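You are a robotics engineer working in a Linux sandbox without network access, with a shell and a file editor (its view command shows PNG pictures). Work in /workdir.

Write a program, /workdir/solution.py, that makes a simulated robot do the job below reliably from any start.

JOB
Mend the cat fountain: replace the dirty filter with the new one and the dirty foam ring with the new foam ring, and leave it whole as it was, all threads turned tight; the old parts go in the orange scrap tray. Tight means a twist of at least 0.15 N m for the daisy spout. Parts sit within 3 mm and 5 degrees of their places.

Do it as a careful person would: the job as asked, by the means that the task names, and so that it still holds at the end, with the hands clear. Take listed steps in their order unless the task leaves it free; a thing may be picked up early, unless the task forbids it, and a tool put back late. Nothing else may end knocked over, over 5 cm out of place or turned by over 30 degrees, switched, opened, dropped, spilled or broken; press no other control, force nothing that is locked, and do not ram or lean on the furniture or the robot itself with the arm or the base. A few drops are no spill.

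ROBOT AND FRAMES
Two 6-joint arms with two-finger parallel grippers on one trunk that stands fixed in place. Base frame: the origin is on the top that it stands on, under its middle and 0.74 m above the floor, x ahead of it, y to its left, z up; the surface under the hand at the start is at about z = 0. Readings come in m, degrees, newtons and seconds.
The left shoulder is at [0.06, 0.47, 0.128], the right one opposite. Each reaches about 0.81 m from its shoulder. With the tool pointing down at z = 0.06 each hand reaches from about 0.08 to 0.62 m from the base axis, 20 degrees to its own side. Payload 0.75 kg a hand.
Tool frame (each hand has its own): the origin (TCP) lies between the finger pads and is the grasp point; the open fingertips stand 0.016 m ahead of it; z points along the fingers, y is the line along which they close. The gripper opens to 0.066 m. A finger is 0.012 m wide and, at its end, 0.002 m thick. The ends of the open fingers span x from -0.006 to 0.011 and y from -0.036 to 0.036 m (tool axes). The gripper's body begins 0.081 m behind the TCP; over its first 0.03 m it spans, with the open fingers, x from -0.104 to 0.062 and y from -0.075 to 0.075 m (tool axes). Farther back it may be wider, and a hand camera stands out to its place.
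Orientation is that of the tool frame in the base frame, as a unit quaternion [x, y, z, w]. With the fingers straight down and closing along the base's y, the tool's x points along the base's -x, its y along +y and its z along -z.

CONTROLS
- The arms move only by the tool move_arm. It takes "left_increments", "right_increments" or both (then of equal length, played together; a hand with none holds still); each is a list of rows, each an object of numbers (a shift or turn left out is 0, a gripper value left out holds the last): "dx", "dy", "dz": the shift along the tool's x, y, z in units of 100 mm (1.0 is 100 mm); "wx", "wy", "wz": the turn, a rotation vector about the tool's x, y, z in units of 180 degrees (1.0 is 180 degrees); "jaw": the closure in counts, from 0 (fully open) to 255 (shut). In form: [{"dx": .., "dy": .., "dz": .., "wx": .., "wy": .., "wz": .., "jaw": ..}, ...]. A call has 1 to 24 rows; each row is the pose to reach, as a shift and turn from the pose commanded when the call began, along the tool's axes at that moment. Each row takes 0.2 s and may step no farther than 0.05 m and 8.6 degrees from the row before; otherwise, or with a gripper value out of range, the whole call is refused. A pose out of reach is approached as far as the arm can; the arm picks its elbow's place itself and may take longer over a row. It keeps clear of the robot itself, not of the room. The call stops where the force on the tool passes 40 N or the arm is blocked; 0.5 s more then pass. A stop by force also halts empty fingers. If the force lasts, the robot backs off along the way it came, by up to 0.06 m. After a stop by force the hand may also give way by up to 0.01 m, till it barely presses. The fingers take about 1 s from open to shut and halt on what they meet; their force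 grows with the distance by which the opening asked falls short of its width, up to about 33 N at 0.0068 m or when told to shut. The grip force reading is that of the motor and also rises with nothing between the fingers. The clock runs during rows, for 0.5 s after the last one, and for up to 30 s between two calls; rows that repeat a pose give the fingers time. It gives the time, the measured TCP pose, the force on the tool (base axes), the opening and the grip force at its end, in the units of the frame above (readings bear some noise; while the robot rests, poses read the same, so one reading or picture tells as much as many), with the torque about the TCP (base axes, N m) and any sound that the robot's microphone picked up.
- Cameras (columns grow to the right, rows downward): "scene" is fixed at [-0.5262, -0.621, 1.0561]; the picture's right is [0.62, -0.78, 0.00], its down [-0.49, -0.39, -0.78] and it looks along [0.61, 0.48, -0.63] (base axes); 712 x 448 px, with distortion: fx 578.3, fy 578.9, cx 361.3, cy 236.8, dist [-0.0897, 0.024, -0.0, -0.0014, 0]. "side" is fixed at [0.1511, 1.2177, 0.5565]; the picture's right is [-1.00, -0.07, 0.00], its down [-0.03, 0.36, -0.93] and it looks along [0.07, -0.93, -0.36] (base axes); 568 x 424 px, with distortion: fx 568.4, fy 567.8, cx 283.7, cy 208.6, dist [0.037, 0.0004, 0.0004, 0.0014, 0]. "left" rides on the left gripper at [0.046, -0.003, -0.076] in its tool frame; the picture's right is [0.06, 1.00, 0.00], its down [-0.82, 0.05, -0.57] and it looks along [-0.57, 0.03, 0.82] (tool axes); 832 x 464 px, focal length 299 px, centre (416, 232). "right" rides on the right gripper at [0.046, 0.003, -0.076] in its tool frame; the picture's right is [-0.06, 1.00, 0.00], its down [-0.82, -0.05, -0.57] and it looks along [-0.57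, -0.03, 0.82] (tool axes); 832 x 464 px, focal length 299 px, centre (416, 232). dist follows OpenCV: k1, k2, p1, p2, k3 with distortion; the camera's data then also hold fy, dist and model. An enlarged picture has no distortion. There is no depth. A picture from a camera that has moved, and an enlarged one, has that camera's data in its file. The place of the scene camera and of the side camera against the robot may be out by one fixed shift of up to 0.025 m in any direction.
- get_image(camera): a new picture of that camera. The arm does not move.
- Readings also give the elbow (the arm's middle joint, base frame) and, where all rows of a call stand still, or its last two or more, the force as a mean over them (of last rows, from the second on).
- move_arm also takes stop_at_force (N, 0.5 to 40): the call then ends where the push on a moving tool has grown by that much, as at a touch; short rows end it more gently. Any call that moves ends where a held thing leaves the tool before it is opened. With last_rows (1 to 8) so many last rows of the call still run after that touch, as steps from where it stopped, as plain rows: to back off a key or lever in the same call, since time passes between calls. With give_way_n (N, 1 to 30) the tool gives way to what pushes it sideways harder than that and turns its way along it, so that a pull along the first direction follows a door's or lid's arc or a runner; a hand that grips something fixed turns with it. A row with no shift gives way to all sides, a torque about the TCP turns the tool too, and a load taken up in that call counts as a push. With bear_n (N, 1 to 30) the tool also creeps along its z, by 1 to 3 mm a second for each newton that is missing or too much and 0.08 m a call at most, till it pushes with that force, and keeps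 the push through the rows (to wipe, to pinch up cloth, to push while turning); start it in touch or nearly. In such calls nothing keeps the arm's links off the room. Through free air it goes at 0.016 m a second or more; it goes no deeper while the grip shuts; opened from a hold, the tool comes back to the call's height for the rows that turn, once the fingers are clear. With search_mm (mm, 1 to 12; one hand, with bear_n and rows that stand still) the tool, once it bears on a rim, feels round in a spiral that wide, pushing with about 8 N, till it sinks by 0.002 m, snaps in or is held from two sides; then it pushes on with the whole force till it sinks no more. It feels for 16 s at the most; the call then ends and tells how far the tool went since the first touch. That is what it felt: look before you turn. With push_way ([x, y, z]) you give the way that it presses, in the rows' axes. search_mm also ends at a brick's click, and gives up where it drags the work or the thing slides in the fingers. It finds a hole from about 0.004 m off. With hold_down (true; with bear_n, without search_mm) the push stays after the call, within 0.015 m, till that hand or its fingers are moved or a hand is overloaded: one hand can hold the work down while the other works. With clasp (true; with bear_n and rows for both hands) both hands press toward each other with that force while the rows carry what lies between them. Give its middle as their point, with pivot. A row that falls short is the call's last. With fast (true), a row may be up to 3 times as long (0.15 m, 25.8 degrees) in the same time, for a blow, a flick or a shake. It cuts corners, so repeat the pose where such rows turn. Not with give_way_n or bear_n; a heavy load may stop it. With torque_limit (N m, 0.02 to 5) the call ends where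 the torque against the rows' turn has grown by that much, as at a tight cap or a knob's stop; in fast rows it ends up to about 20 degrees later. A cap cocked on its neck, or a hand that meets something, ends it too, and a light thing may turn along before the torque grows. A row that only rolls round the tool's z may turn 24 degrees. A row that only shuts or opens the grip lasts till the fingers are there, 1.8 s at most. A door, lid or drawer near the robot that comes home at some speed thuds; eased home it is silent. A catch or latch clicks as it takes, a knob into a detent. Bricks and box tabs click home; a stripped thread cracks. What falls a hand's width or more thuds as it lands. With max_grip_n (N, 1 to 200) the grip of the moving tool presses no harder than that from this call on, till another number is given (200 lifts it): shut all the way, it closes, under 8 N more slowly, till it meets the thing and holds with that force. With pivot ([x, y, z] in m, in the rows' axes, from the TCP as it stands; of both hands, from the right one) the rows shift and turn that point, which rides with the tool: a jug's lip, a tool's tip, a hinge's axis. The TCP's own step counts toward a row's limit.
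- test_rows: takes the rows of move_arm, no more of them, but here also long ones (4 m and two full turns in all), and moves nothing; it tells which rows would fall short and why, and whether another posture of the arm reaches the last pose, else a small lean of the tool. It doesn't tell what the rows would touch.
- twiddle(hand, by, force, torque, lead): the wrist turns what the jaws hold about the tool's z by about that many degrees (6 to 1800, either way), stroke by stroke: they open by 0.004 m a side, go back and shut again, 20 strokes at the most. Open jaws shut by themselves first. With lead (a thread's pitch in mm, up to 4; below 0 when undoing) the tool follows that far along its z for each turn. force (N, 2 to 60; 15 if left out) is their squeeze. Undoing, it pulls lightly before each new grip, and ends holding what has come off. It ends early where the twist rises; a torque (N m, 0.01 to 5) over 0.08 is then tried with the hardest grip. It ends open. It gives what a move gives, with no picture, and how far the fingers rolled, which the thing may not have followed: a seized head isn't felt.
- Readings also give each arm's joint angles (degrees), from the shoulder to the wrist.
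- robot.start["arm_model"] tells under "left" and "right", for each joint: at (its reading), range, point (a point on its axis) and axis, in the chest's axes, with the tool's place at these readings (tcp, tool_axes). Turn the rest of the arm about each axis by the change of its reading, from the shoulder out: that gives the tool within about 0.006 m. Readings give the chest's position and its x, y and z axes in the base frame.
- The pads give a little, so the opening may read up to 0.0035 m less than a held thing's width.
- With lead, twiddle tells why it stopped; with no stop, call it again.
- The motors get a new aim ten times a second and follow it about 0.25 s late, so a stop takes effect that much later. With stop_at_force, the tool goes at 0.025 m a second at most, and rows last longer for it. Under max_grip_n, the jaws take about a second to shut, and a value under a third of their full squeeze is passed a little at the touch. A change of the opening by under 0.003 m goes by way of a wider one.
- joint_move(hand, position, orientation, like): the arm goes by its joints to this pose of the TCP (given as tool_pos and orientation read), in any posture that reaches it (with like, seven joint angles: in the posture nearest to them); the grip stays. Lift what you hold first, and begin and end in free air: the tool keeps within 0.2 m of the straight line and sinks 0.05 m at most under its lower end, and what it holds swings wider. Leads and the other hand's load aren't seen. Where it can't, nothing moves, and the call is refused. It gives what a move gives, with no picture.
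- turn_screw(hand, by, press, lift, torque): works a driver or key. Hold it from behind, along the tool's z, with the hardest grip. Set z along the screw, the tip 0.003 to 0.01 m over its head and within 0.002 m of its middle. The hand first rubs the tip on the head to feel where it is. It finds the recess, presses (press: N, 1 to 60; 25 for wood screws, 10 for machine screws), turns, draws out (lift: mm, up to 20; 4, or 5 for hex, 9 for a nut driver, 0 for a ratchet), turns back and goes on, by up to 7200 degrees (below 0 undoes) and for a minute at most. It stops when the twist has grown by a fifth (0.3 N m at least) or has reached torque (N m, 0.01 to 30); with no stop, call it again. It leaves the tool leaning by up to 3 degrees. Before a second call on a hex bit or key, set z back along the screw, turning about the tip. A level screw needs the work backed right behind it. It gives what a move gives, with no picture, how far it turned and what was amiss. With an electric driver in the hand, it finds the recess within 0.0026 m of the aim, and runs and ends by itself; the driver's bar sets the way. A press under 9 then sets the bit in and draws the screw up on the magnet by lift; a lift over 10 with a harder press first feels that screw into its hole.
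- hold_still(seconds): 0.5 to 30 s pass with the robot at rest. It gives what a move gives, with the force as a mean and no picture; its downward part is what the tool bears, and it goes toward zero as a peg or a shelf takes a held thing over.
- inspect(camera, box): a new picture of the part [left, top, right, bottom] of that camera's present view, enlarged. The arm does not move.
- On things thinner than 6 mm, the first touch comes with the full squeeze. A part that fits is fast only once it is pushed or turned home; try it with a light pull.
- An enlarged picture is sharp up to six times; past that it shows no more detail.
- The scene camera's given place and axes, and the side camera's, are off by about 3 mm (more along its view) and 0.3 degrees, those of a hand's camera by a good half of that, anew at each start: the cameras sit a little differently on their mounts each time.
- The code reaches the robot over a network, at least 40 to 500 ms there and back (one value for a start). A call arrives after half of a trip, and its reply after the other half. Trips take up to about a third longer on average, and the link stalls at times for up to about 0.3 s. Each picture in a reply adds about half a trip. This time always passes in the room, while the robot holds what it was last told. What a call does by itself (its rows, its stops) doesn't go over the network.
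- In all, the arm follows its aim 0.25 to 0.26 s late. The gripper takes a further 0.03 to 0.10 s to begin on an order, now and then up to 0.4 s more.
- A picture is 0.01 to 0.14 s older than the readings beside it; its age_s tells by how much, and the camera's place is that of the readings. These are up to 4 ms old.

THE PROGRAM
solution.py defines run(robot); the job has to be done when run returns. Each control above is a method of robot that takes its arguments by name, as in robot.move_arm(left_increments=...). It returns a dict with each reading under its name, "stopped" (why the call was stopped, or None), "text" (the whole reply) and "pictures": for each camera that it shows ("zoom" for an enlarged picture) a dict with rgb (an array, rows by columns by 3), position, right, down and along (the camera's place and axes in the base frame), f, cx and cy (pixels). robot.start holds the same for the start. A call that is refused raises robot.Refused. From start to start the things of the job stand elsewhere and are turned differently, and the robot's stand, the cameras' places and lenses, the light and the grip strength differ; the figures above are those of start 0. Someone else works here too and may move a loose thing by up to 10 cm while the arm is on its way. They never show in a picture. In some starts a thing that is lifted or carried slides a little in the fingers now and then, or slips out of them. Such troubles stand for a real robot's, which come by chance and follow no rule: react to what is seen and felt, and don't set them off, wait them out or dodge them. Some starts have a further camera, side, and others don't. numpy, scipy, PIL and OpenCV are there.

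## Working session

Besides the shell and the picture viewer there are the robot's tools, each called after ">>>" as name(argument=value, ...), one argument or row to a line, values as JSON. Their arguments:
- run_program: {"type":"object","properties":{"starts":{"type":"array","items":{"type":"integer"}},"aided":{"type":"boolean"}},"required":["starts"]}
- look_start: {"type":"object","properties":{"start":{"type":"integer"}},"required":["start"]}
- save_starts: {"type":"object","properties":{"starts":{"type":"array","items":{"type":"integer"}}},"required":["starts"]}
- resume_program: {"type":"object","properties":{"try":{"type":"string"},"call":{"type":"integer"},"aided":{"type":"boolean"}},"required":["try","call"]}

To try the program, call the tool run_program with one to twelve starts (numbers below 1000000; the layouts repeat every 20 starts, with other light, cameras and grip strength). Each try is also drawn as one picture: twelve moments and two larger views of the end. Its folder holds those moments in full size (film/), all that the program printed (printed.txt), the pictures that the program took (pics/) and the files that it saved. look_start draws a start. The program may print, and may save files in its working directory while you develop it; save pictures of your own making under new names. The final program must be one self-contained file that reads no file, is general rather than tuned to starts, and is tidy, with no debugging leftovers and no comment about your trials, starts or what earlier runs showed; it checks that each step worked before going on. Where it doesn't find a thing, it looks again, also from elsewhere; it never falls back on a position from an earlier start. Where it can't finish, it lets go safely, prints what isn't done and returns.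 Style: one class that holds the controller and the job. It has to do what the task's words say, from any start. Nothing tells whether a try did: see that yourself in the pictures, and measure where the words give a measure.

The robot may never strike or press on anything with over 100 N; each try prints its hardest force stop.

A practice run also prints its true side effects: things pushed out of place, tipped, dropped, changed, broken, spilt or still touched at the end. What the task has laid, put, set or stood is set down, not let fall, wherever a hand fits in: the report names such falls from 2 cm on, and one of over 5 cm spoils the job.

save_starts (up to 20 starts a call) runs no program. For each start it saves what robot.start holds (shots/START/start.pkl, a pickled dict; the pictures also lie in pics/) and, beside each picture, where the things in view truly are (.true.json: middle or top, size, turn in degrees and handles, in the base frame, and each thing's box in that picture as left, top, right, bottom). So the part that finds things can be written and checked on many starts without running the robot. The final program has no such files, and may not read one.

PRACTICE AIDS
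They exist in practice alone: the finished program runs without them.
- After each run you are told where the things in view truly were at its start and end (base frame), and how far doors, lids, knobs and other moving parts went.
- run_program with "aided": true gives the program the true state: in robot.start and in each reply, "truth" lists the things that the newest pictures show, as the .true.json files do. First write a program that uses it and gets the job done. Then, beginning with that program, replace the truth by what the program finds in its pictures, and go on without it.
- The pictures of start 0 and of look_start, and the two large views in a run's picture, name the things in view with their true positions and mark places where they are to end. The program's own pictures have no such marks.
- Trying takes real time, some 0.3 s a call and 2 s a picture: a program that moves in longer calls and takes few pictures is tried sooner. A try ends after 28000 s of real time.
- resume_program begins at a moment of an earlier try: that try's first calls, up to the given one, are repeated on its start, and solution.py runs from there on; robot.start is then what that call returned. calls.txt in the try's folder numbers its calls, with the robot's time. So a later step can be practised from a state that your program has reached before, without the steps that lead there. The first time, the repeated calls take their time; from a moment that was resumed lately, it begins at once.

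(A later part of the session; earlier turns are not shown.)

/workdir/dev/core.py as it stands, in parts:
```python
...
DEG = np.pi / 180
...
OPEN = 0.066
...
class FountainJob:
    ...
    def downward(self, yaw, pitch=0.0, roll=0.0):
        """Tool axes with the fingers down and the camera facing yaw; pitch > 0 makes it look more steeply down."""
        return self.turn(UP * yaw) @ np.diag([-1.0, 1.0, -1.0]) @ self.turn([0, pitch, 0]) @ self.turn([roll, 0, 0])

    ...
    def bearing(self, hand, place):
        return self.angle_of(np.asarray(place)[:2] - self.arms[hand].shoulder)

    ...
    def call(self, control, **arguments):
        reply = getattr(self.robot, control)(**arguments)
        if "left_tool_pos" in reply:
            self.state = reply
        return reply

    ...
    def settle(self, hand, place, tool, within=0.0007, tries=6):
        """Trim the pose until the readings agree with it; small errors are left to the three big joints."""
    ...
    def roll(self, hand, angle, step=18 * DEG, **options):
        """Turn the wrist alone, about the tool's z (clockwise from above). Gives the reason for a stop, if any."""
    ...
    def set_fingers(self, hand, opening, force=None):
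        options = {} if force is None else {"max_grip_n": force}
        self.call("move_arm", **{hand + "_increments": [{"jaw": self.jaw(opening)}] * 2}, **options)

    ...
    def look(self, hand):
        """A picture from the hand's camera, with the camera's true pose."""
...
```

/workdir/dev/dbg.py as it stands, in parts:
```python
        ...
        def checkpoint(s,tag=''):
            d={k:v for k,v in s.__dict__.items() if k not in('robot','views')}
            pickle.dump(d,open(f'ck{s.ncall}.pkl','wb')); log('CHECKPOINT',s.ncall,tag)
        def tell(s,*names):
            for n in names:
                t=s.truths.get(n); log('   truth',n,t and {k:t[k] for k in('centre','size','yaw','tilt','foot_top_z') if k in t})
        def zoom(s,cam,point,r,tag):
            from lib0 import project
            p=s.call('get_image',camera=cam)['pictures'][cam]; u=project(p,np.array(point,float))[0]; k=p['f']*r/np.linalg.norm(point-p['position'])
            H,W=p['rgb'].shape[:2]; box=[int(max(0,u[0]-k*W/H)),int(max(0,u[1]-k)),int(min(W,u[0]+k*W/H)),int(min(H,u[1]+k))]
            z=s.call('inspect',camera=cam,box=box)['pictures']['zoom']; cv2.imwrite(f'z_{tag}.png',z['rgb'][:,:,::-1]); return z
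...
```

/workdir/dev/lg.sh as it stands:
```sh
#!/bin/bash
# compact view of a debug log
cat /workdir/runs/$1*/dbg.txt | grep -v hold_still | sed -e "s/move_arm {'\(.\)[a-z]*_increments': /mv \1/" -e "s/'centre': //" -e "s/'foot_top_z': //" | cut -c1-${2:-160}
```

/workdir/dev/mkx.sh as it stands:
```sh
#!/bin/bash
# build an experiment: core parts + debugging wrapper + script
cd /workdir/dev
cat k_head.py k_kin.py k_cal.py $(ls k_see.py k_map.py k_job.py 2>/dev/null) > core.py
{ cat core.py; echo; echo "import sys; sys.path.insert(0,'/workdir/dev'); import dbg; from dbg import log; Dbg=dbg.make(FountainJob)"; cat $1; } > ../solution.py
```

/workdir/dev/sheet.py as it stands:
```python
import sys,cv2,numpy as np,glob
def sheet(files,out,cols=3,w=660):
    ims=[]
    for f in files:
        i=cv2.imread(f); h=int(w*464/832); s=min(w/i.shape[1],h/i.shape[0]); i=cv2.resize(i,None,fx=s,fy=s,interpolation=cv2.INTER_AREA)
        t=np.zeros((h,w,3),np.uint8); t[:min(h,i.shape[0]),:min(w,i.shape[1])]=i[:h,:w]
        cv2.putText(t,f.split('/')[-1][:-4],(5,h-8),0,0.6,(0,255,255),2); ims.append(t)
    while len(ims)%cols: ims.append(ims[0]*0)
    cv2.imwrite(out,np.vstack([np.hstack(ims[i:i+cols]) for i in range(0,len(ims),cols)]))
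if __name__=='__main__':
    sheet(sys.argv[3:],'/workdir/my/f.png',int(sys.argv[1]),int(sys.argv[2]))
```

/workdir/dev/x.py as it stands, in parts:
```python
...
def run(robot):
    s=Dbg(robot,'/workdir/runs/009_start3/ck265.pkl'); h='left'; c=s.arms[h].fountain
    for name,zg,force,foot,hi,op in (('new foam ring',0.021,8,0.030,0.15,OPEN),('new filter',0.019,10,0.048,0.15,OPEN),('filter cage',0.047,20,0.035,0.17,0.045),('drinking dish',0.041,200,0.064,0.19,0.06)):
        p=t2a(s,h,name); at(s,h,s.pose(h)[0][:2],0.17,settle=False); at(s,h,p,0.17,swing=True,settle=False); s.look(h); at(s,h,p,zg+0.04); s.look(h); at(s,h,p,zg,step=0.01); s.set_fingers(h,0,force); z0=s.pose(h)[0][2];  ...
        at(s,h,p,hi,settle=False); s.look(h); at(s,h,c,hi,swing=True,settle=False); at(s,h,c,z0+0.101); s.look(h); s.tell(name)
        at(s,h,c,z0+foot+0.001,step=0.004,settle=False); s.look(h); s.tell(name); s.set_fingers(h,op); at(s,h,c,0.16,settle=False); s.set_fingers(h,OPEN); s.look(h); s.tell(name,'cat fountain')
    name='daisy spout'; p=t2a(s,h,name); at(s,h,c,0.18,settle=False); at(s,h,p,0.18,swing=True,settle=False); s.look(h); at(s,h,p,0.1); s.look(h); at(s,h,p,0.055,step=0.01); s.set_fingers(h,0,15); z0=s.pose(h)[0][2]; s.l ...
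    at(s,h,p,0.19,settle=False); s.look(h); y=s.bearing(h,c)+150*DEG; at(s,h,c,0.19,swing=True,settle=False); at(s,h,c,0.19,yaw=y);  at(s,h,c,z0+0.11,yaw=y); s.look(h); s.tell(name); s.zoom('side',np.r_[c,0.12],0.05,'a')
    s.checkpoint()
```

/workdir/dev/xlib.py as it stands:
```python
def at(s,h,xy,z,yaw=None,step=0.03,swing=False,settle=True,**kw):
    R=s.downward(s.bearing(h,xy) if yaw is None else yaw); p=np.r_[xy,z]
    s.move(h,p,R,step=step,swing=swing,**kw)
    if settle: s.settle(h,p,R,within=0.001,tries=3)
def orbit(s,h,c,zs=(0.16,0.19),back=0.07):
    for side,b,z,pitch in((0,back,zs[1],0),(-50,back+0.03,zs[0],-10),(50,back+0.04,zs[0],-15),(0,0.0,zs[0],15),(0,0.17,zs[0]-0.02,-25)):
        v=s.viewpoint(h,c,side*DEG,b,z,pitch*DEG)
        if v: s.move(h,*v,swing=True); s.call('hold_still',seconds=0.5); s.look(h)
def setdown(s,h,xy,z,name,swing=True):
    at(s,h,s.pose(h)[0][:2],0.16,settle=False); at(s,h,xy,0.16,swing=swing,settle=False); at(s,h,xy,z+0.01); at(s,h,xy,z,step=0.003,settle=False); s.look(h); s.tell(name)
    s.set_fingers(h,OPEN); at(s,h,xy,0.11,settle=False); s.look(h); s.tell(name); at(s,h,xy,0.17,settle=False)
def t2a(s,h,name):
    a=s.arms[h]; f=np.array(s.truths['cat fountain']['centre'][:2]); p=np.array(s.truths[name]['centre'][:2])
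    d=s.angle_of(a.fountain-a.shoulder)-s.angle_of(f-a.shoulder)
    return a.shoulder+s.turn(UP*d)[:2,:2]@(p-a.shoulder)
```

View /workdir/runs/010_start3/film.png

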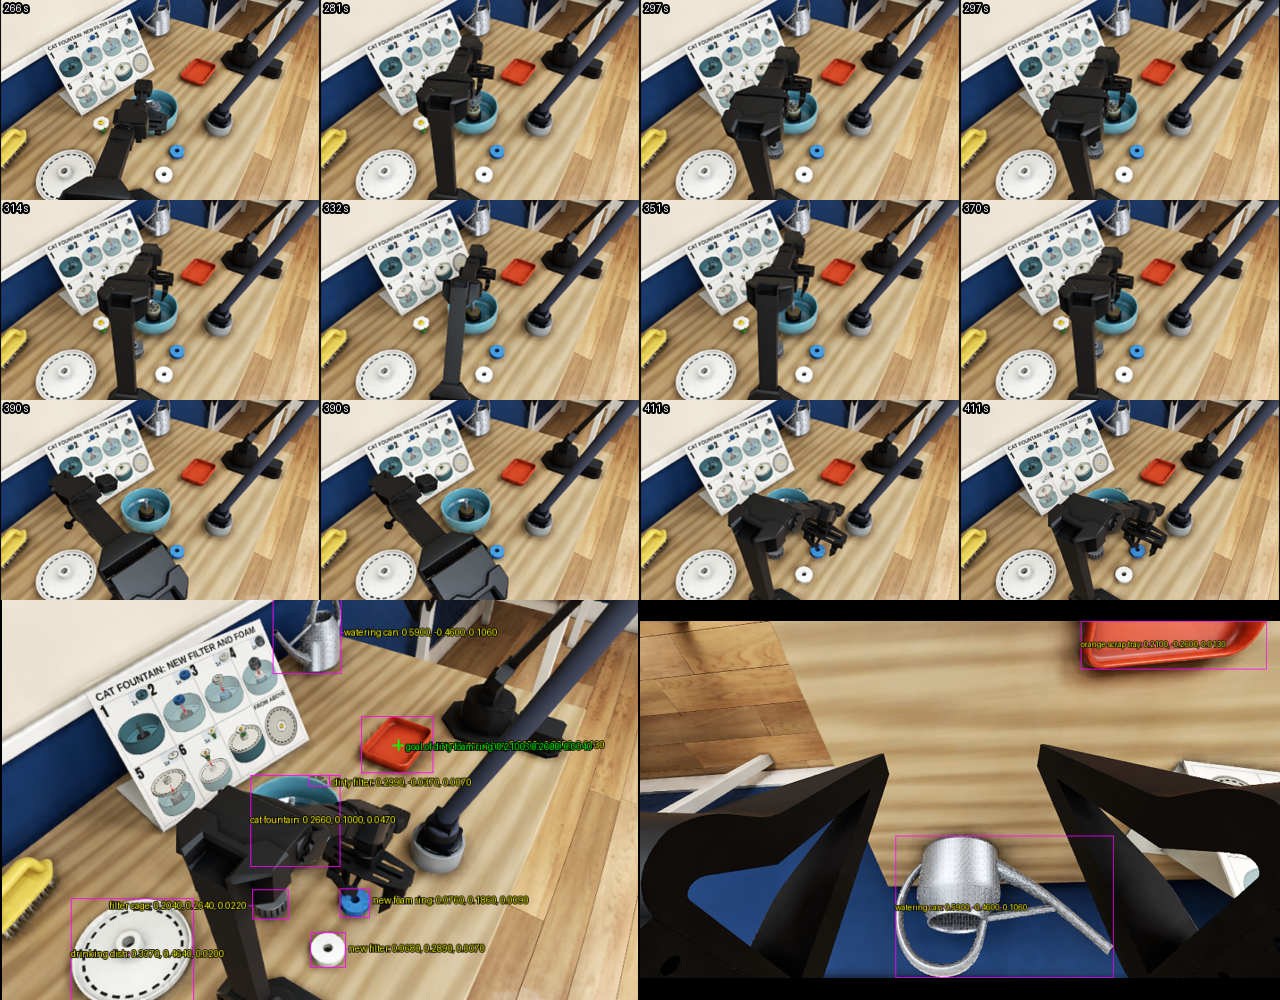

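```bash
cd /workdir; bash dev/lg.sh 009 200 | sed -n '/^#204/,/^#233/p' | grep -v truth; diff <(cut -d' ' -f1,2 runs/009_start3/calls.txt) <(cut -d' ' -f1,2 runs/010_start3/calls.txt) | head -5; paste <(cut -d' ' -f1,2 runs/009_start3/calls.txt) <(cut -d' ' -f2 runs/010_start3/calls.txt) | awk 'NR>158 && NR<240 {printf "%s:%.1f ", $1, $2-$3}'
```

```text
#204 look left
#206 inspect {'camera': 'side', 'box': [293, 173, 394, 249]} {'5.54 times; it has an f, cx and cy of its own': ''}
#207 t=326 mv l1} p [234.4  98.8 160.8] tilt [0.1 0.2] yaw -65 F [0.1, -0.4, -7.5] Mz 0.02 gap 54.2 8.4 
#208 t=328 mv l7} p [298.1 -30.3 160.5] tilt [-0.2  0.2] yaw -65 F [-10.2, 20.0, -5.8] Mz -0.02 gap 54.2 7.6 
#209 t=330 mv l7} p [301.3 -32.5  29.9] tilt [-0.  -0.1] yaw -64 F [1.4, -3.3, 4.8] Mz -0.01 gap 54.2 8.3 
#210 t=331 mv l1} p [300.5 -29.8  25.8] tilt [-0.1  0.4] yaw -64 F [7.1, -13.3, 0.0] Mz 0.03 gap 54.2 8.2 
#211 t=332 mv l1} p [299.7 -28.8  24.5] tilt [-0.2  0.7] yaw -64 F [7.6, -14.9, -0.7] Mz -0.01 gap 54.2 7.9 
#212 t=333 mv l1} p [299.6 -28.8  24.7] tilt [-0.2  0.7] yaw -64 F [-0.5, -1.1, -5.3] Mz -0.05 gap 54.2 8.4 
#213 t=334 mv l2} p [300.4 -30.3  19.1] tilt [ 0.1 -0.1] yaw -64 F [8.4, -17.2, -0.2] Mz -0.04 gap 54.2 8.4 
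#214 look left
#215 t=335 mv l2} p [299.6 -29.8  18.2] tilt [ 0. -0.] yaw -64 F [9.6, -18.4, -0.4] Mz -0.07 gap 65.9 0.0 
#216 t=337 mv l6} p [298.2 -29.7 107.5] tilt [-0.3  0.1] yaw -64 F [-6.5, 13.1, -5.1] Mz 0.03 gap 65.9 0.1 
#217 look left
#218 t=339 mv l5} p [299.9 -28.9 176.2] tilt [ 0.2 -0.3] yaw -64 F [-5.4, 10.8, -2.5] Mz 0.0 gap 65.9 0.0 
CHECKPOINT 218 
#219 t=342 mv l10} p [206.5 161.2 153.3] tilt [ 0.3 -0.6] yaw -65 F [5.2, -11.1, 2.5] Mz -0.01 gap 65.9 0.1 
#221 look left
#222 t=346 mv l13} p [277.5 189.7 141.9] tilt [ -4.4 -10. ] yaw -115 F [-7.1, 5.4, -2.0] Mz 0.01 gap 65.9 0.0 
#224 look left
#225 t=351 mv l16} p [238.4  99.4 139.2] tilt [-6.  13.5] yaw -64 F [-5.9, 13.9, -3.9] Mz -0.02 gap 65.9 0.0 
#227 look left
#228 t=355 mv l10} p [162.7 250.1 122.3] tilt [ 10.6 -22.6] yaw -65 F [1.6, -10.6, 1.8] Mz 0.03 gap 65.9 0.0 
#230 look left
#231 t=359 mv l8} p [238.4 100.3 120. ] tilt [-0. -0.] yaw -64 F [-5.6, 12.9, -2.4] Mz 0.01 gap 65.9 0.1 
#232 t=360 mv l1} p [236.9  97.9 120.1] tilt [-0.   0.1] yaw -65 F [-5.3, 11.3, -2.7] Mz 0.02 gap 65.9 0.0 
#233 t=362 mv l9} p [237.5  96.1  55.6] tilt [ 0.  -0.2] yaw -65 F [1.4, -1.2, 5.9] Mz -0.02 gap 65.9 0.1 
171,173c171,173
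< 171 281.6
< 172 281.8
< 173 282.7
---
159:0.0 160:0.0 161:0.0 162:0.0 163:0.0 164:0.0 165:0.0 166:0.0 167:0.0 168:0.0 169:0.0 170:0.0 171:0.1 172:0.1 173:0.1 174:0.0 175:0.1 176:0.0 177:0.0 178:0.1 179:0.0 180:-0.1 181:-0.2 182:-0.2 183:-0.2 184:-0.1 185:-0.1 186:-0.1 187:-0.1 188:-0.1 189:-0.1 190:-0.1 191:-0.1 192:0.0 193:0.0 194:0.0 195:0.0 196:-0.1 197:-0.2 198:-0.2 199:-0.3 200:-0.3 201:-0.2 202:-0.2 203:-0.2 204:-0.2 205:-0.2 206:-0.2 207:-0.1 208:-0.2 209:0.0 210:0.0 211:-0.1 212:0.1 213:0.0 214:0.1 215:0.0 216:0.0 217:0.1 218:-0.1 219:-0.1 220:0.0 221:-0.1 222:0.0 223:-0.1 224:-0.1 225:-0.1 226:-0.1 227:-0.1 228:0.0 229:-0.1 230:0.0 231:0.0 232:0.0 233:0.0 234:0.0 235:0.0 236:0.0 237:0.0 238:1.4 239:1.4 
```

```bash
cd /workdir; cat > solution.py <<'EOF'
def run(robot):
    print(robot.start['text'][:900])
    for t in robot.start.get('truth') or []:
        if 'foam' in t['name'] or 'fount' in t['name']: print(t['name'],t.get('centre'),t.get('tilt'))
EOF
```

```text
(no output)
```

>>> resume_program(
  try="010_start3",
  call=238,
  aided=true,
)

```text
start 3: the program ran to its end; ended at 370 s after 0 calls; force stops 0; side effects: fount foam old is still touched; picture: runs/011_start3/film.png
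truly, at the start (base frame, m): cat fountain middle [0.238, 0.094, 0.047], turned -87.0 degrees; new foam ring middle [0.076, 0.19, 0.009], turned -86.0 degrees; new filter middle [0.068, 0.289, 0.007], turned -86.0 degrees; drinking dish middle [0.238, 0.094, 0.084], turned -87.0 degrees; daisy spout middle [0.238, 0.094, 0.111], turned -87.0 degrees; orange scrap tray top [0.21, -0.26, 0.004], turned -90.0 degrees; leaflet middle [0.54, 0.017, 0.133], turned -102.0 degrees; orange scrap tray middle [0.21, -0.26, 0.013], turned -90.0 degrees; small scrubbing brush middle [0.579, 0.503, 0.042], turned -75.0 degrees
truly, at the end (base frame, m): cat fountain middle [0.238, 0.094, 0.047], turned -87.0 degrees; new foam ring middle [0.076, 0.19, 0.009], turned -86.0 degrees; new filter middle [0.068, 0.289, 0.007], turned -86.0 degrees; filter cage middle [0.204, 0.264, 0.022], turned -77.0 degrees; drinking dish middle [0.337, 0.464, 0.02], turned -22.0 degrees; daisy spout middle [0.362, 0.254, 0.03], turned -143.0 degrees; dirty filter middle [0.299, -0.037, 0.007], turned -86.0 degrees; dirty foam ring middle [0.237, 0.093, 0.121], turned -83.0 degrees; orange scrap tray top [0.21, -0.26, 0.004], turned -90.0 degrees; leaflet middle [0.54, 0.017, 0.133], turned -102.0 degrees; orange scrap tray middle [0.21, -0.26, 0.013], turned -90.0 degrees; watering can middle [0.59, -0.46, 0.106], turned -90.0 degrees
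time_s: 370.1
left_tool_pos: [0.2302, 0.0897, 0.1339]
left_orientation: [0.505, 0.863, -0.021, -0.005]
left_ft_force: [0.9, 0.3, -7.8]
left_moment: [-0.25, -0.12, 0.0]
left_finger_gap: 0.0501
left_gripper_force: 5.9
left_joint angles: [64.8, 12.4, 0.0, 92.0, 2.4, 74.6, 3.5]
left_elbow: [0.113, 0.357, 0.4062]
right_tool_pos: [0.2743, -0.4721, 0.2499]
right_orientation: [0.002, 1.0, 0.01, 0.003]
right_ft_force: [0.0, 0.2, -0.5]
right_moment: [0.01, -0.04, -0.04]
right_finger_gap: 0.0662
right_gripper_force: 0.1
right_joint angles: [-1.6, -27.5, 0.0, 112.1, 1.1, 95.0, -1.2]
right_elbow: [-0.0267, -0.4703, 0.4191]
left joints allow a turn about the tool's z of: [170.0, -170.0]
chest position: [0.0003, 0.0001, 0.128]
chest axes: [[1.0, 0.0, 0.0], [0.0, 1.0, 0.0], [0.0, 0.0, 1.0]]
cat fountain [0.238, 0.094, 0.047] 0
new foam ring [0.076, 0.19, 0.009] 0
dirty foam ring [0.237, 0.093, 0.121] 0
```

```bash
cd /workdir/dev; sed -i "s#s=Dbg(robot,'/workdir/runs/009_start3/ck265.pkl'); h='left'; c=s.arms\[h\].fountain#s=Dbg(robot,'/workdir/runs/009_start3/ck218.pkl'); s.ncall=238; h='left'; c=s.arms[h].fountain; setdown(s,h,np.array([0.21,-0.06]),0.024,'dirty foam ring')#" x6.py; cat xlib.py x6.py > x.py; bash mkx.sh x.py
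```

```text
(no output)
```

>>> resume_program(
  try="010_start3",
  call=238,
  aided=true,
)

```text
start 3: the program ran to its end; ended at 532 s after 132 calls; force stops 0; side effects: fount daisy is still touched; picture: runs/012_start3/film.png
truly, at the start (base frame, m): cat fountain middle [0.238, 0.094, 0.047], turned -87.0 degrees; new foam ring middle [0.076, 0.19, 0.009], turned -86.0 degrees; new filter middle [0.068, 0.289, 0.007], turned -86.0 degrees; drinking dish middle [0.238, 0.094, 0.084], turned -87.0 degrees; daisy spout middle [0.238, 0.094, 0.111], turned -87.0 degrees; orange scrap tray top [0.21, -0.26, 0.004], turned -90.0 degrees; leaflet middle [0.54, 0.017, 0.133], turned -102.0 degrees; orange scrap tray middle [0.21, -0.26, 0.013], turned -90.0 degrees; small scrubbing brush middle [0.579, 0.503, 0.042], turned -75.0 degrees
truly, at the end (base frame, m): cat fountain middle [0.237, 0.095, 0.047], turned -87.0 degrees; drinking dish middle [0.235, 0.098, 0.087], turned -83.0 degrees; daisy spout middle [0.237, 0.087, 0.141], turned -20.0 degrees; dirty filter middle [0.299, -0.037, 0.007], turned -86.0 degrees; dirty foam ring middle [0.208, -0.066, 0.009], turned -92.0 degrees; orange scrap tray top [0.21, -0.26, 0.004], turned -90.0 degrees; leaflet middle [0.54, 0.017, 0.133], turned -102.0 degrees; orange scrap tray middle [0.21, -0.26, 0.013], turned -90.0 degrees; watering can middle [0.59, -0.46, 0.106], turned -90.0 degrees
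```

```bash
cd /workdir; bash dev/lg.sh 012 150 | grep -B1 -E "look" | grep -v '^--' | grep -v look; bash dev/lg.sh 012 170 | grep -E "truth|CHECK";  python dev/sheet.py 7 280 runs/012_start3/v/*.png runs/012_start3/z_*.png
```

```text
#243 t=378 mv l6} p [209.5 -59.3  22.8] tilt [0.1 0.2] yaw -74 F [-0.4, -0.8, 4.4] Mz 0.01 gap 50.1 5.7 
#246 t=381 mv l5} p [209.6 -58.2  99.8] tilt [-0.2  0.9] yaw -74 F [-1.5, 2.7, -6.7] Mz 0.0 gap 66.2 0.0 
#250 t=387 mv l12} p [ 76.1 190.9 173.3] tilt [ 0.7 -1.4] yaw -87 F [0.7, -11.5, 1.4] Mz 0.06 gap 66.2 0.0 
#255 t=392 mv l1} p [ 76.6 190.2  60.3] tilt [-0.1 -0.1] yaw -87 F [-0.1, -0.4, -8.6] Mz 0.03 gap 66.2 0.0 
#259 t=396 mv l2, 'max_grip_n': 8} p [ 76.7 190.8  19.4] tilt [-0.1 -0.1] yaw -87 F [0.6, 2.7, 3.2] Mz 0.03 gap 51.2 8.1 
#261 t=399 mv l7} p [ 75.5 190.9 149.5] tilt [0.3 0.1] yaw -86 F [1.1, -1.9, -7.1] Mz -0.01 gap 51.2 8.4 
#267 t=405 mv l1} p [236.1  99.9 117.1] tilt [-0.2  0.5] yaw -64 F [5.0, -10.0, -1.2] Mz -0.07 gap 51.2 8.3 
#269 t=410 mv l19} p [237.9  97.2  52.4] tilt [ 0.2 -0.2] yaw -65 F [2.6, -3.2, 5.5] Mz 0.03 gap 51.2 9.1 
#273 t=414 mv l2} p [235.   98.4 158.2] tilt [-0.3  0.2] yaw -65 F [-1.0, -1.4, -7.1] Mz 0.02 gap 66.3 0.0 
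#276 t=418 mv l12} p [ 69.7 289.2 173.5] tilt [ 0.6 -1. ] yaw -87 F [1.7, -9.4, 3.1] Mz 0.02 gap 66.3 0.0 
#280 t=422 mv l1} p [ 68.6 289.1  59.3] tilt [-0.1  0. ] yaw -87 F [-1.5, -6.7, -5.1] Mz 0.0 gap 66.3 0.0 
#283 t=426 mv l2, 'max_grip_n': 10} p [ 68.7 289.   18.3] tilt [0.1 0.3] yaw -88 F [-0.7, -0.5, 6.2] Mz 0.04 gap 55.3 9.3 
#285 t=428 mv l7} p [ 67.2 290.9 149.1] tilt [ 0.2 -0.2] yaw -88 F [-1.4, -3.3, -7.4] Mz 0.0 gap 55.3 9.4 
#291 t=435 mv l1} p [236.9  99.2 116.7] tilt [-0.   0.6] yaw -65 F [1.2, -4.4, -5.4] Mz -0.02 gap 55.3 8.9 
#293 t=439 mv l15} p [238.7  96.4  72.4] tilt [ 0.6 -0.9] yaw -65 F [2.5, -4.8, 6.5] Mz 0.0 gap 55.3 9.3 
#297 t=443 mv l2} p [236.6  98.  157.6] tilt [-0.2  0.3] yaw -65 F [1.0, -0.6, -7.1] Mz -0.01 gap 65.9 0.1 
#300 t=447 mv l8} p [203.4 263.  174.1] tilt [ 0.3 -1.1] yaw -55 F [4.5, -9.4, 1.8] Mz 0.01 gap 65.9 0.0 
#304 t=450 mv l1} p [203.8 264.8  86.4] tilt [ 0.  -0.2] yaw -55 F [0.5, -3.7, -6.6] Mz -0.02 gap 65.9 0.0 
#308 t=456 mv l2, 'max_grip_n': 20} p [204.3 264.2  46.4] tilt [-0.  -0.1] yaw -55 F [5.9, -5.1, -0.4] Mz -0.06 gap 27.0 18.2 
#310 t=458 mv l7} p [203.4 264.7 168.5] tilt [-0.1  0. ] yaw -55 F [1.3, -1.2, -8.4] Mz 0.05 gap 27.0 18.5 
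#316 t=464 mv l1} p [236.6  99.1 146.1] tilt [-0.   0.3] yaw -65 F [3.9, -8.5, -1.3] Mz 0.0 gap 27.0 18.0 
#318 t=469 mv l18} p [238.8  95.8  88.4] tilt [ 0.6 -1.2] yaw -65 F [3.2, -6.0, 7.0] Mz -0.02 gap 27.0 18.6 
#322 t=473 mv l2} p [235.5  98.8 158.1] tilt [-0.4  0.3] yaw -64 F [-0.7, 0.6, -6.1] Mz -0.02 gap 65.6 0.1 
#325 t=478 mv l18} p [337.1 463.3 169.9] tilt [-0.4 -1.7] yaw -2 F [11.1, -0.8, 1.9] Mz 0.09 gap 65.6 0.2 
#329 t=482 mv l1} p [337.  464.5  80.4] tilt [-0.4 -0.2] yaw -1 F [1.5, -1.6, -7.2] Mz -0.03 gap 65.6 0.1 
#333 t=486 mv l2, 'max_grip_n': 200} p [336.6 463.5  39.6] tilt [-0.1  0.5] yaw -2 F [1.9, -0.6, 5.1] Mz -0.14 gap 38.5 32.0 
#335 t=489 mv l8} p [336.1 464.2 187.6] tilt [-0.3 -0. ] yaw -1 F [1.8, -0.8, -8.1] Mz -0.01 gap 38.2 31.4 
#341 t=497 mv l1} p [237.1  99.  140.1] tilt [-0.1  0. ] yaw -65 F [4.4, -11.7, -2.1] Mz -0.03 gap 38.2 31.3 
#343 t=500 mv l11} p [236.6  98.2 107.7] tilt [ 0.2 -0.5] yaw -65 F [1.8, -3.8, 5.7] Mz -0.04 gap 38.2 31.1 
#347 t=504 mv l2} p [235.8  99.2 159.9] tilt [-0.1  0.2] yaw -65 F [-0.6, -0.9, -6.8] Mz 0.02 gap 65.9 0.2 
#350 t=508 mv l10} p [363.  254.1 181.4] tilt [-0.6 -1. ] yaw -36 F [12.2, -9.2, 2.7] Mz -0.01 gap 65.9 0.0 
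#353 t=510 mv l1} p [362.7 255.6  99.6] tilt [ 0.1 -0.2] yaw -35 F [1.6, -0.7, 5.9] Mz 0.0 gap 65.9 0.0 
#358 t=516 mv l2, 'max_grip_n': 15} p [362.1 254.   54.6] tilt [ 0.2 -0. ] yaw -36 F [-1.1, -0.2, -0.6] Mz 0.0 gap 53.2 16.1 
#360 t=518 mv l7} p [362.5 255.8 187.5] tilt [-0.2 -0. ] yaw -35 F [0.5, -1.9, -7.6] Mz 0.02 gap 53.2 15.9 
#367 t=531 mv l1} p [236.3  98.4 164.5] tilt [ 0.1 -0.1] yaw 86 F [2.2, -0.4, 4.9] Mz -0.04 gap 53.2 16.4 
   truth dirty foam ring {[0.208, -0.066, 0.009], 'size': [0.052, 0.052, 0.018], 'yaw': -93.0, 'tilt': 1, [0.0, 0.019]}
   truth dirty foam ring {[0.208, -0.066, 0.009], 'size': [0.052, 0.052, 0.018], 'yaw': -92.0, 'tilt': 0, [0.0, 0.018]}
   truth new foam ring {[0.236, 0.097, 0.106], 'size': [0.052, 0.052, 0.018], 'yaw': -63.0, 'tilt': 0, [0.097, 0.115]}
   truth new foam ring {[0.238, 0.094, 0.041], 'size': [0.052, 0.052, 0.018], 'yaw': -63.0, 'tilt': 1, [0.032, 0.051]}
   truth new foam ring {[0.238, 0.094, 0.039], 'size': [0.052, 0.052, 0.018], 'yaw': -63.0, 'tilt': 0, [0.03, 0.048]}
   truth cat fountain {[0.238, 0.094, 0.047], 'size': [0.192, 0.192, 0.094], 'yaw': -87.0, 'tilt': 0, [0.0, 0.094]}
   truth new filter {[0.237, 0.098, 0.105], 'size': [0.056, 0.056, 0.014], 'yaw': -62.0, 'tilt': 0, [0.097, 0.112]}
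   truth new filter {[0.238, 0.094, 0.061], 'size': [0.056, 0.056, 0.014], 'yaw': -62.0, 'tilt': 5, [0.051, 0.07]}
   truth new filter {[0.238, 0.094, 0.055], 'size': [0.056, 0.056, 0.014], 'yaw': -63.0, 'tilt': 0, [0.048, 0.062]}
   truth cat fountain {[0.238, 0.094, 0.047], 'size': [0.192, 0.192, 0.094], 'yaw': -87.0, 'tilt': 0, [0.0, 0.094]}
   truth filter cage {[0.235, 0.1, 0.122], 'size': [0.063, 0.063, 0.044], 'yaw': -87.0, 'tilt': 0, [0.1, 0.144]}
   truth filter cage {[0.237, 0.095, 0.064], 'size': [0.063, 0.063, 0.044], 'yaw': -86.0, 'tilt': 2, [0.041, 0.088]}
   truth filter cage {[0.237, 0.096, 0.057], 'size': [0.063, 0.063, 0.044], 'yaw': -86.0, 'tilt': 0, [0.035, 0.079]}
   truth cat fountain {[0.237, 0.095, 0.047], 'size': [0.192, 0.192, 0.094], 'yaw': -87.0, 'tilt': 0, [0.0, 0.094]}
   truth drinking dish {[0.236, 0.099, 0.122], 'size': [0.193, 0.193, 0.04], 'yaw': -84.0, 'tilt': 1, [0.099, 0.145]}
   truth drinking dish {[0.235, 0.099, 0.089], 'size': [0.193, 0.193, 0.04], 'yaw': -83.0, 'tilt': 2, [0.065, 0.113]}
   truth drinking dish {[0.235, 0.098, 0.087], 'size': [0.193, 0.193, 0.04], 'yaw': -83.0, 'tilt': 2, [0.063, 0.112]}
   truth cat fountain {[0.237, 0.095, 0.047], 'size': [0.192, 0.192, 0.094], 'yaw': -87.0, 'tilt': 0, [0.0, 0.094]}
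   truth daisy spout {[0.237, 0.087, 0.141], 'size': [0.056, 0.056, 0.059], 'yaw': -20.0, 'tilt': 1, [0.111, 0.171]}
CHECKPOINT 370 
```

View /workdir/my/f.png

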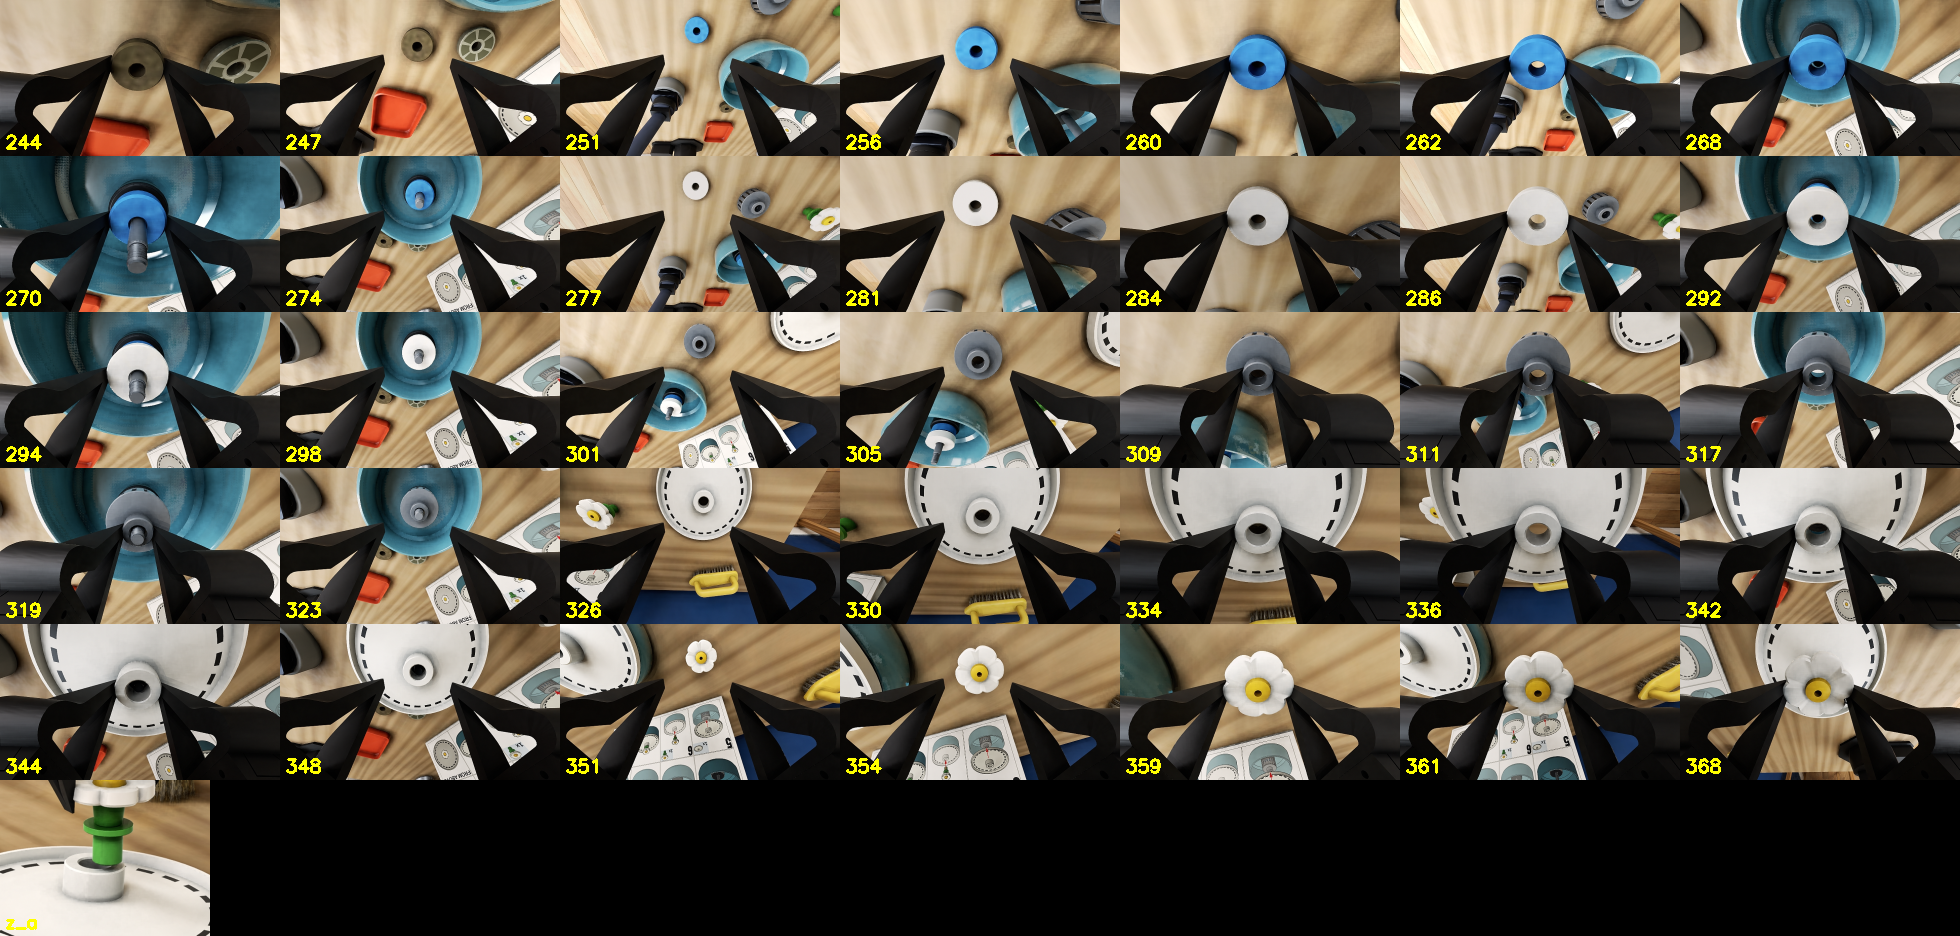

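```bash
cd /workdir/dev; cat x3.py; bash lg.sh 007 170 | tail -12; cat > x7.py <<'EOF'
def run(robot):
    s=Dbg(robot,'/workdir/runs/007_start3/ck100.pkl'); s.ncall=104; h='left'; c=s.arms[h].fountain
    y=s.bearing(h,c)+150*DEG; at(s,h,c,0.19); at(s,h,c,0.19,yaw=y); at(s,h,c,0.163,yaw=y); s.look(h); s.tell('daisy spout')
    at(s,h,c,0.146,yaw=y,step=0.003,settle=False); s.look(h); s.tell('daisy spout'); s.zoom('side',np.r_[c,0.12],0.05,'a')
    s.checkpoint()
    for k in range(5):
        for j in range(5):
            rows=[{'wz':(i+1)*12/180,'dz':(i+1)*12/360*0.03} for i in range(5)]
            r=s.call('move_arm',left_increments=rows,torque_limit=0.2); s.look(h); s.tell('daisy spout','cat fountain')
            if r['stopped']: break
        if r['stopped']: break
        s.set_fingers(h,OPEN); s.roll(h,-300*DEG); t=s.truths['daisy spout']['foot_top_z'][0]; R=s.downward(y); s.settle(h,np.r_[c,t+0.054],R); s.set_fingers(h,0,15); s.look(h); s.tell('daisy spout')
        s.checkpoint()
    s.checkpoint()
EOF
cat xlib.py x7.py > x.py; bash mkx.sh x.py
```

```text
def run(robot):
    s=Dbg(robot,'/workdir/runs/005_start3/ck43.pkl'); h='left'; c=s.arms[h].fountain; z=0.136
    for k in range(5):
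        s.roll(h,150*DEG-s.wrist(h)); R=s.downward(s.yaw(h)); s.settle(h,np.r_[c,z],R)
        s.set_fingers(h,0,15)
        for i in range(3):
            z+=0.003*100/360; s.move(h,np.r_[c,z],s.downward(s.yaw(h)+100*DEG))
        s.look(h); s.tell('daisy spout','cat fountain'); s.checkpoint()
        if k<4: s.set_fingers(h,OPEN)
    s.move(h,np.r_[c,z+0.008],s.downward(s.yaw(h)),step=0.004); s.look(h); s.tell('daisy spout','cat fountain')
    s.move(h,np.r_[c,z+0.05],s.downward(s.yaw(h)),step=0.01); s.look(h); s.tell('daisy spout','cat fountain')
    s.checkpoint()
    s.zoom('side',np.r_[c,0.14],0.06,'b')
    s.zoom('scene',np.r_[c,0.14],0.06,'c')
CHECKPOINT 96 
#97 t=186 mv l5} p [235.8  98.7 154.5] tilt [-0.2  0. ] yaw 83 F [1.9, -1.5, -7.1] Mz -0.04 gap 53.2 16.6 
#98 look left
   truth daisy spout {[0.237, 0.094, 0.13], 'size': [0.056, 0.056, 0.059], 'yaw': -24.0, 'tilt': 1, [0.1, 0.16]}
   truth cat fountain {[0.238, 0.094, 0.047], 'size': [0.192, 0.192, 0.094], 'yaw': -87.0, 'tilt': 0, [0.0, 0.094]}
#99 t=189 mv l7} p [236.6  98.3 198.8] tilt [0.1 0.1] yaw 83 F [1.0, -0.9, -8.0] Mz -0.02 gap 53.2 15.3 
#100 look left
   truth daisy spout {[0.238, 0.094, 0.174], 'size': [0.056, 0.056, 0.059], 'yaw': -24.0, 'tilt': 0, [0.144, 0.204]}
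   truth cat fountain {[0.238, 0.094, 0.047], 'size': [0.192, 0.192, 0.094], 'yaw': -87.0, 'tilt': 0, [0.0, 0.094]}
CHECKPOINT 100 
#102 inspect {'camera': 'side', 'box': [301, 158, 388, 223]} {'6.48 times; it has an f, cx and cy of its own': ''}
#104 inspect {'camera': 'scene', 'box': [286, 167, 403, 240]} {'6.07 times; it has an f, cx and cy of its own': ''}
```

>>> resume_program(
  try="007_start3",
  call=104,
  aided=true,
)

```text
start 3: the program ran to its end; ended at 282 s after 80 calls; force stops 0; side effects: fount daisy is still touched; picture: runs/013_start3/film.png
truly, at the start (base frame, m): cat fountain middle [0.238, 0.094, 0.047], turned -87.0 degrees; new foam ring middle [0.076, 0.19, 0.009], turned -86.0 degrees; new filter middle [0.068, 0.289, 0.007], turned -86.0 degrees; drinking dish middle [0.238, 0.094, 0.084], turned -87.0 degrees; daisy spout middle [0.238, 0.094, 0.111], turned -87.0 degrees; orange scrap tray top [0.21, -0.26, 0.004], turned -90.0 degrees; leaflet middle [0.54, 0.017, 0.133], turned -102.0 degrees; orange scrap tray middle [0.21, -0.26, 0.013], turned -90.0 degrees; small scrubbing brush middle [0.579, 0.503, 0.042], turned -75.0 degrees
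truly, at the end (base frame, m): cat fountain middle [0.238, 0.093, 0.047], turned -95.0 degrees; new foam ring middle [0.076, 0.19, 0.009], turned -86.0 degrees; new filter middle [0.068, 0.289, 0.007], turned -86.0 degrees; drinking dish middle [0.237, 0.093, 0.084], turned -95.0 degrees; daisy spout middle [0.238, 0.093, 0.111], turned -40.0 degrees; orange scrap tray top [0.21, -0.26, 0.004], turned -90.0 degrees; leaflet middle [0.54, 0.017, 0.133], turned -102.0 degrees; orange scrap tray middle [0.21, -0.26, 0.013], turned -90.0 degrees; watering can middle [0.59, -0.46, 0.106], turned -90.0 degrees
```

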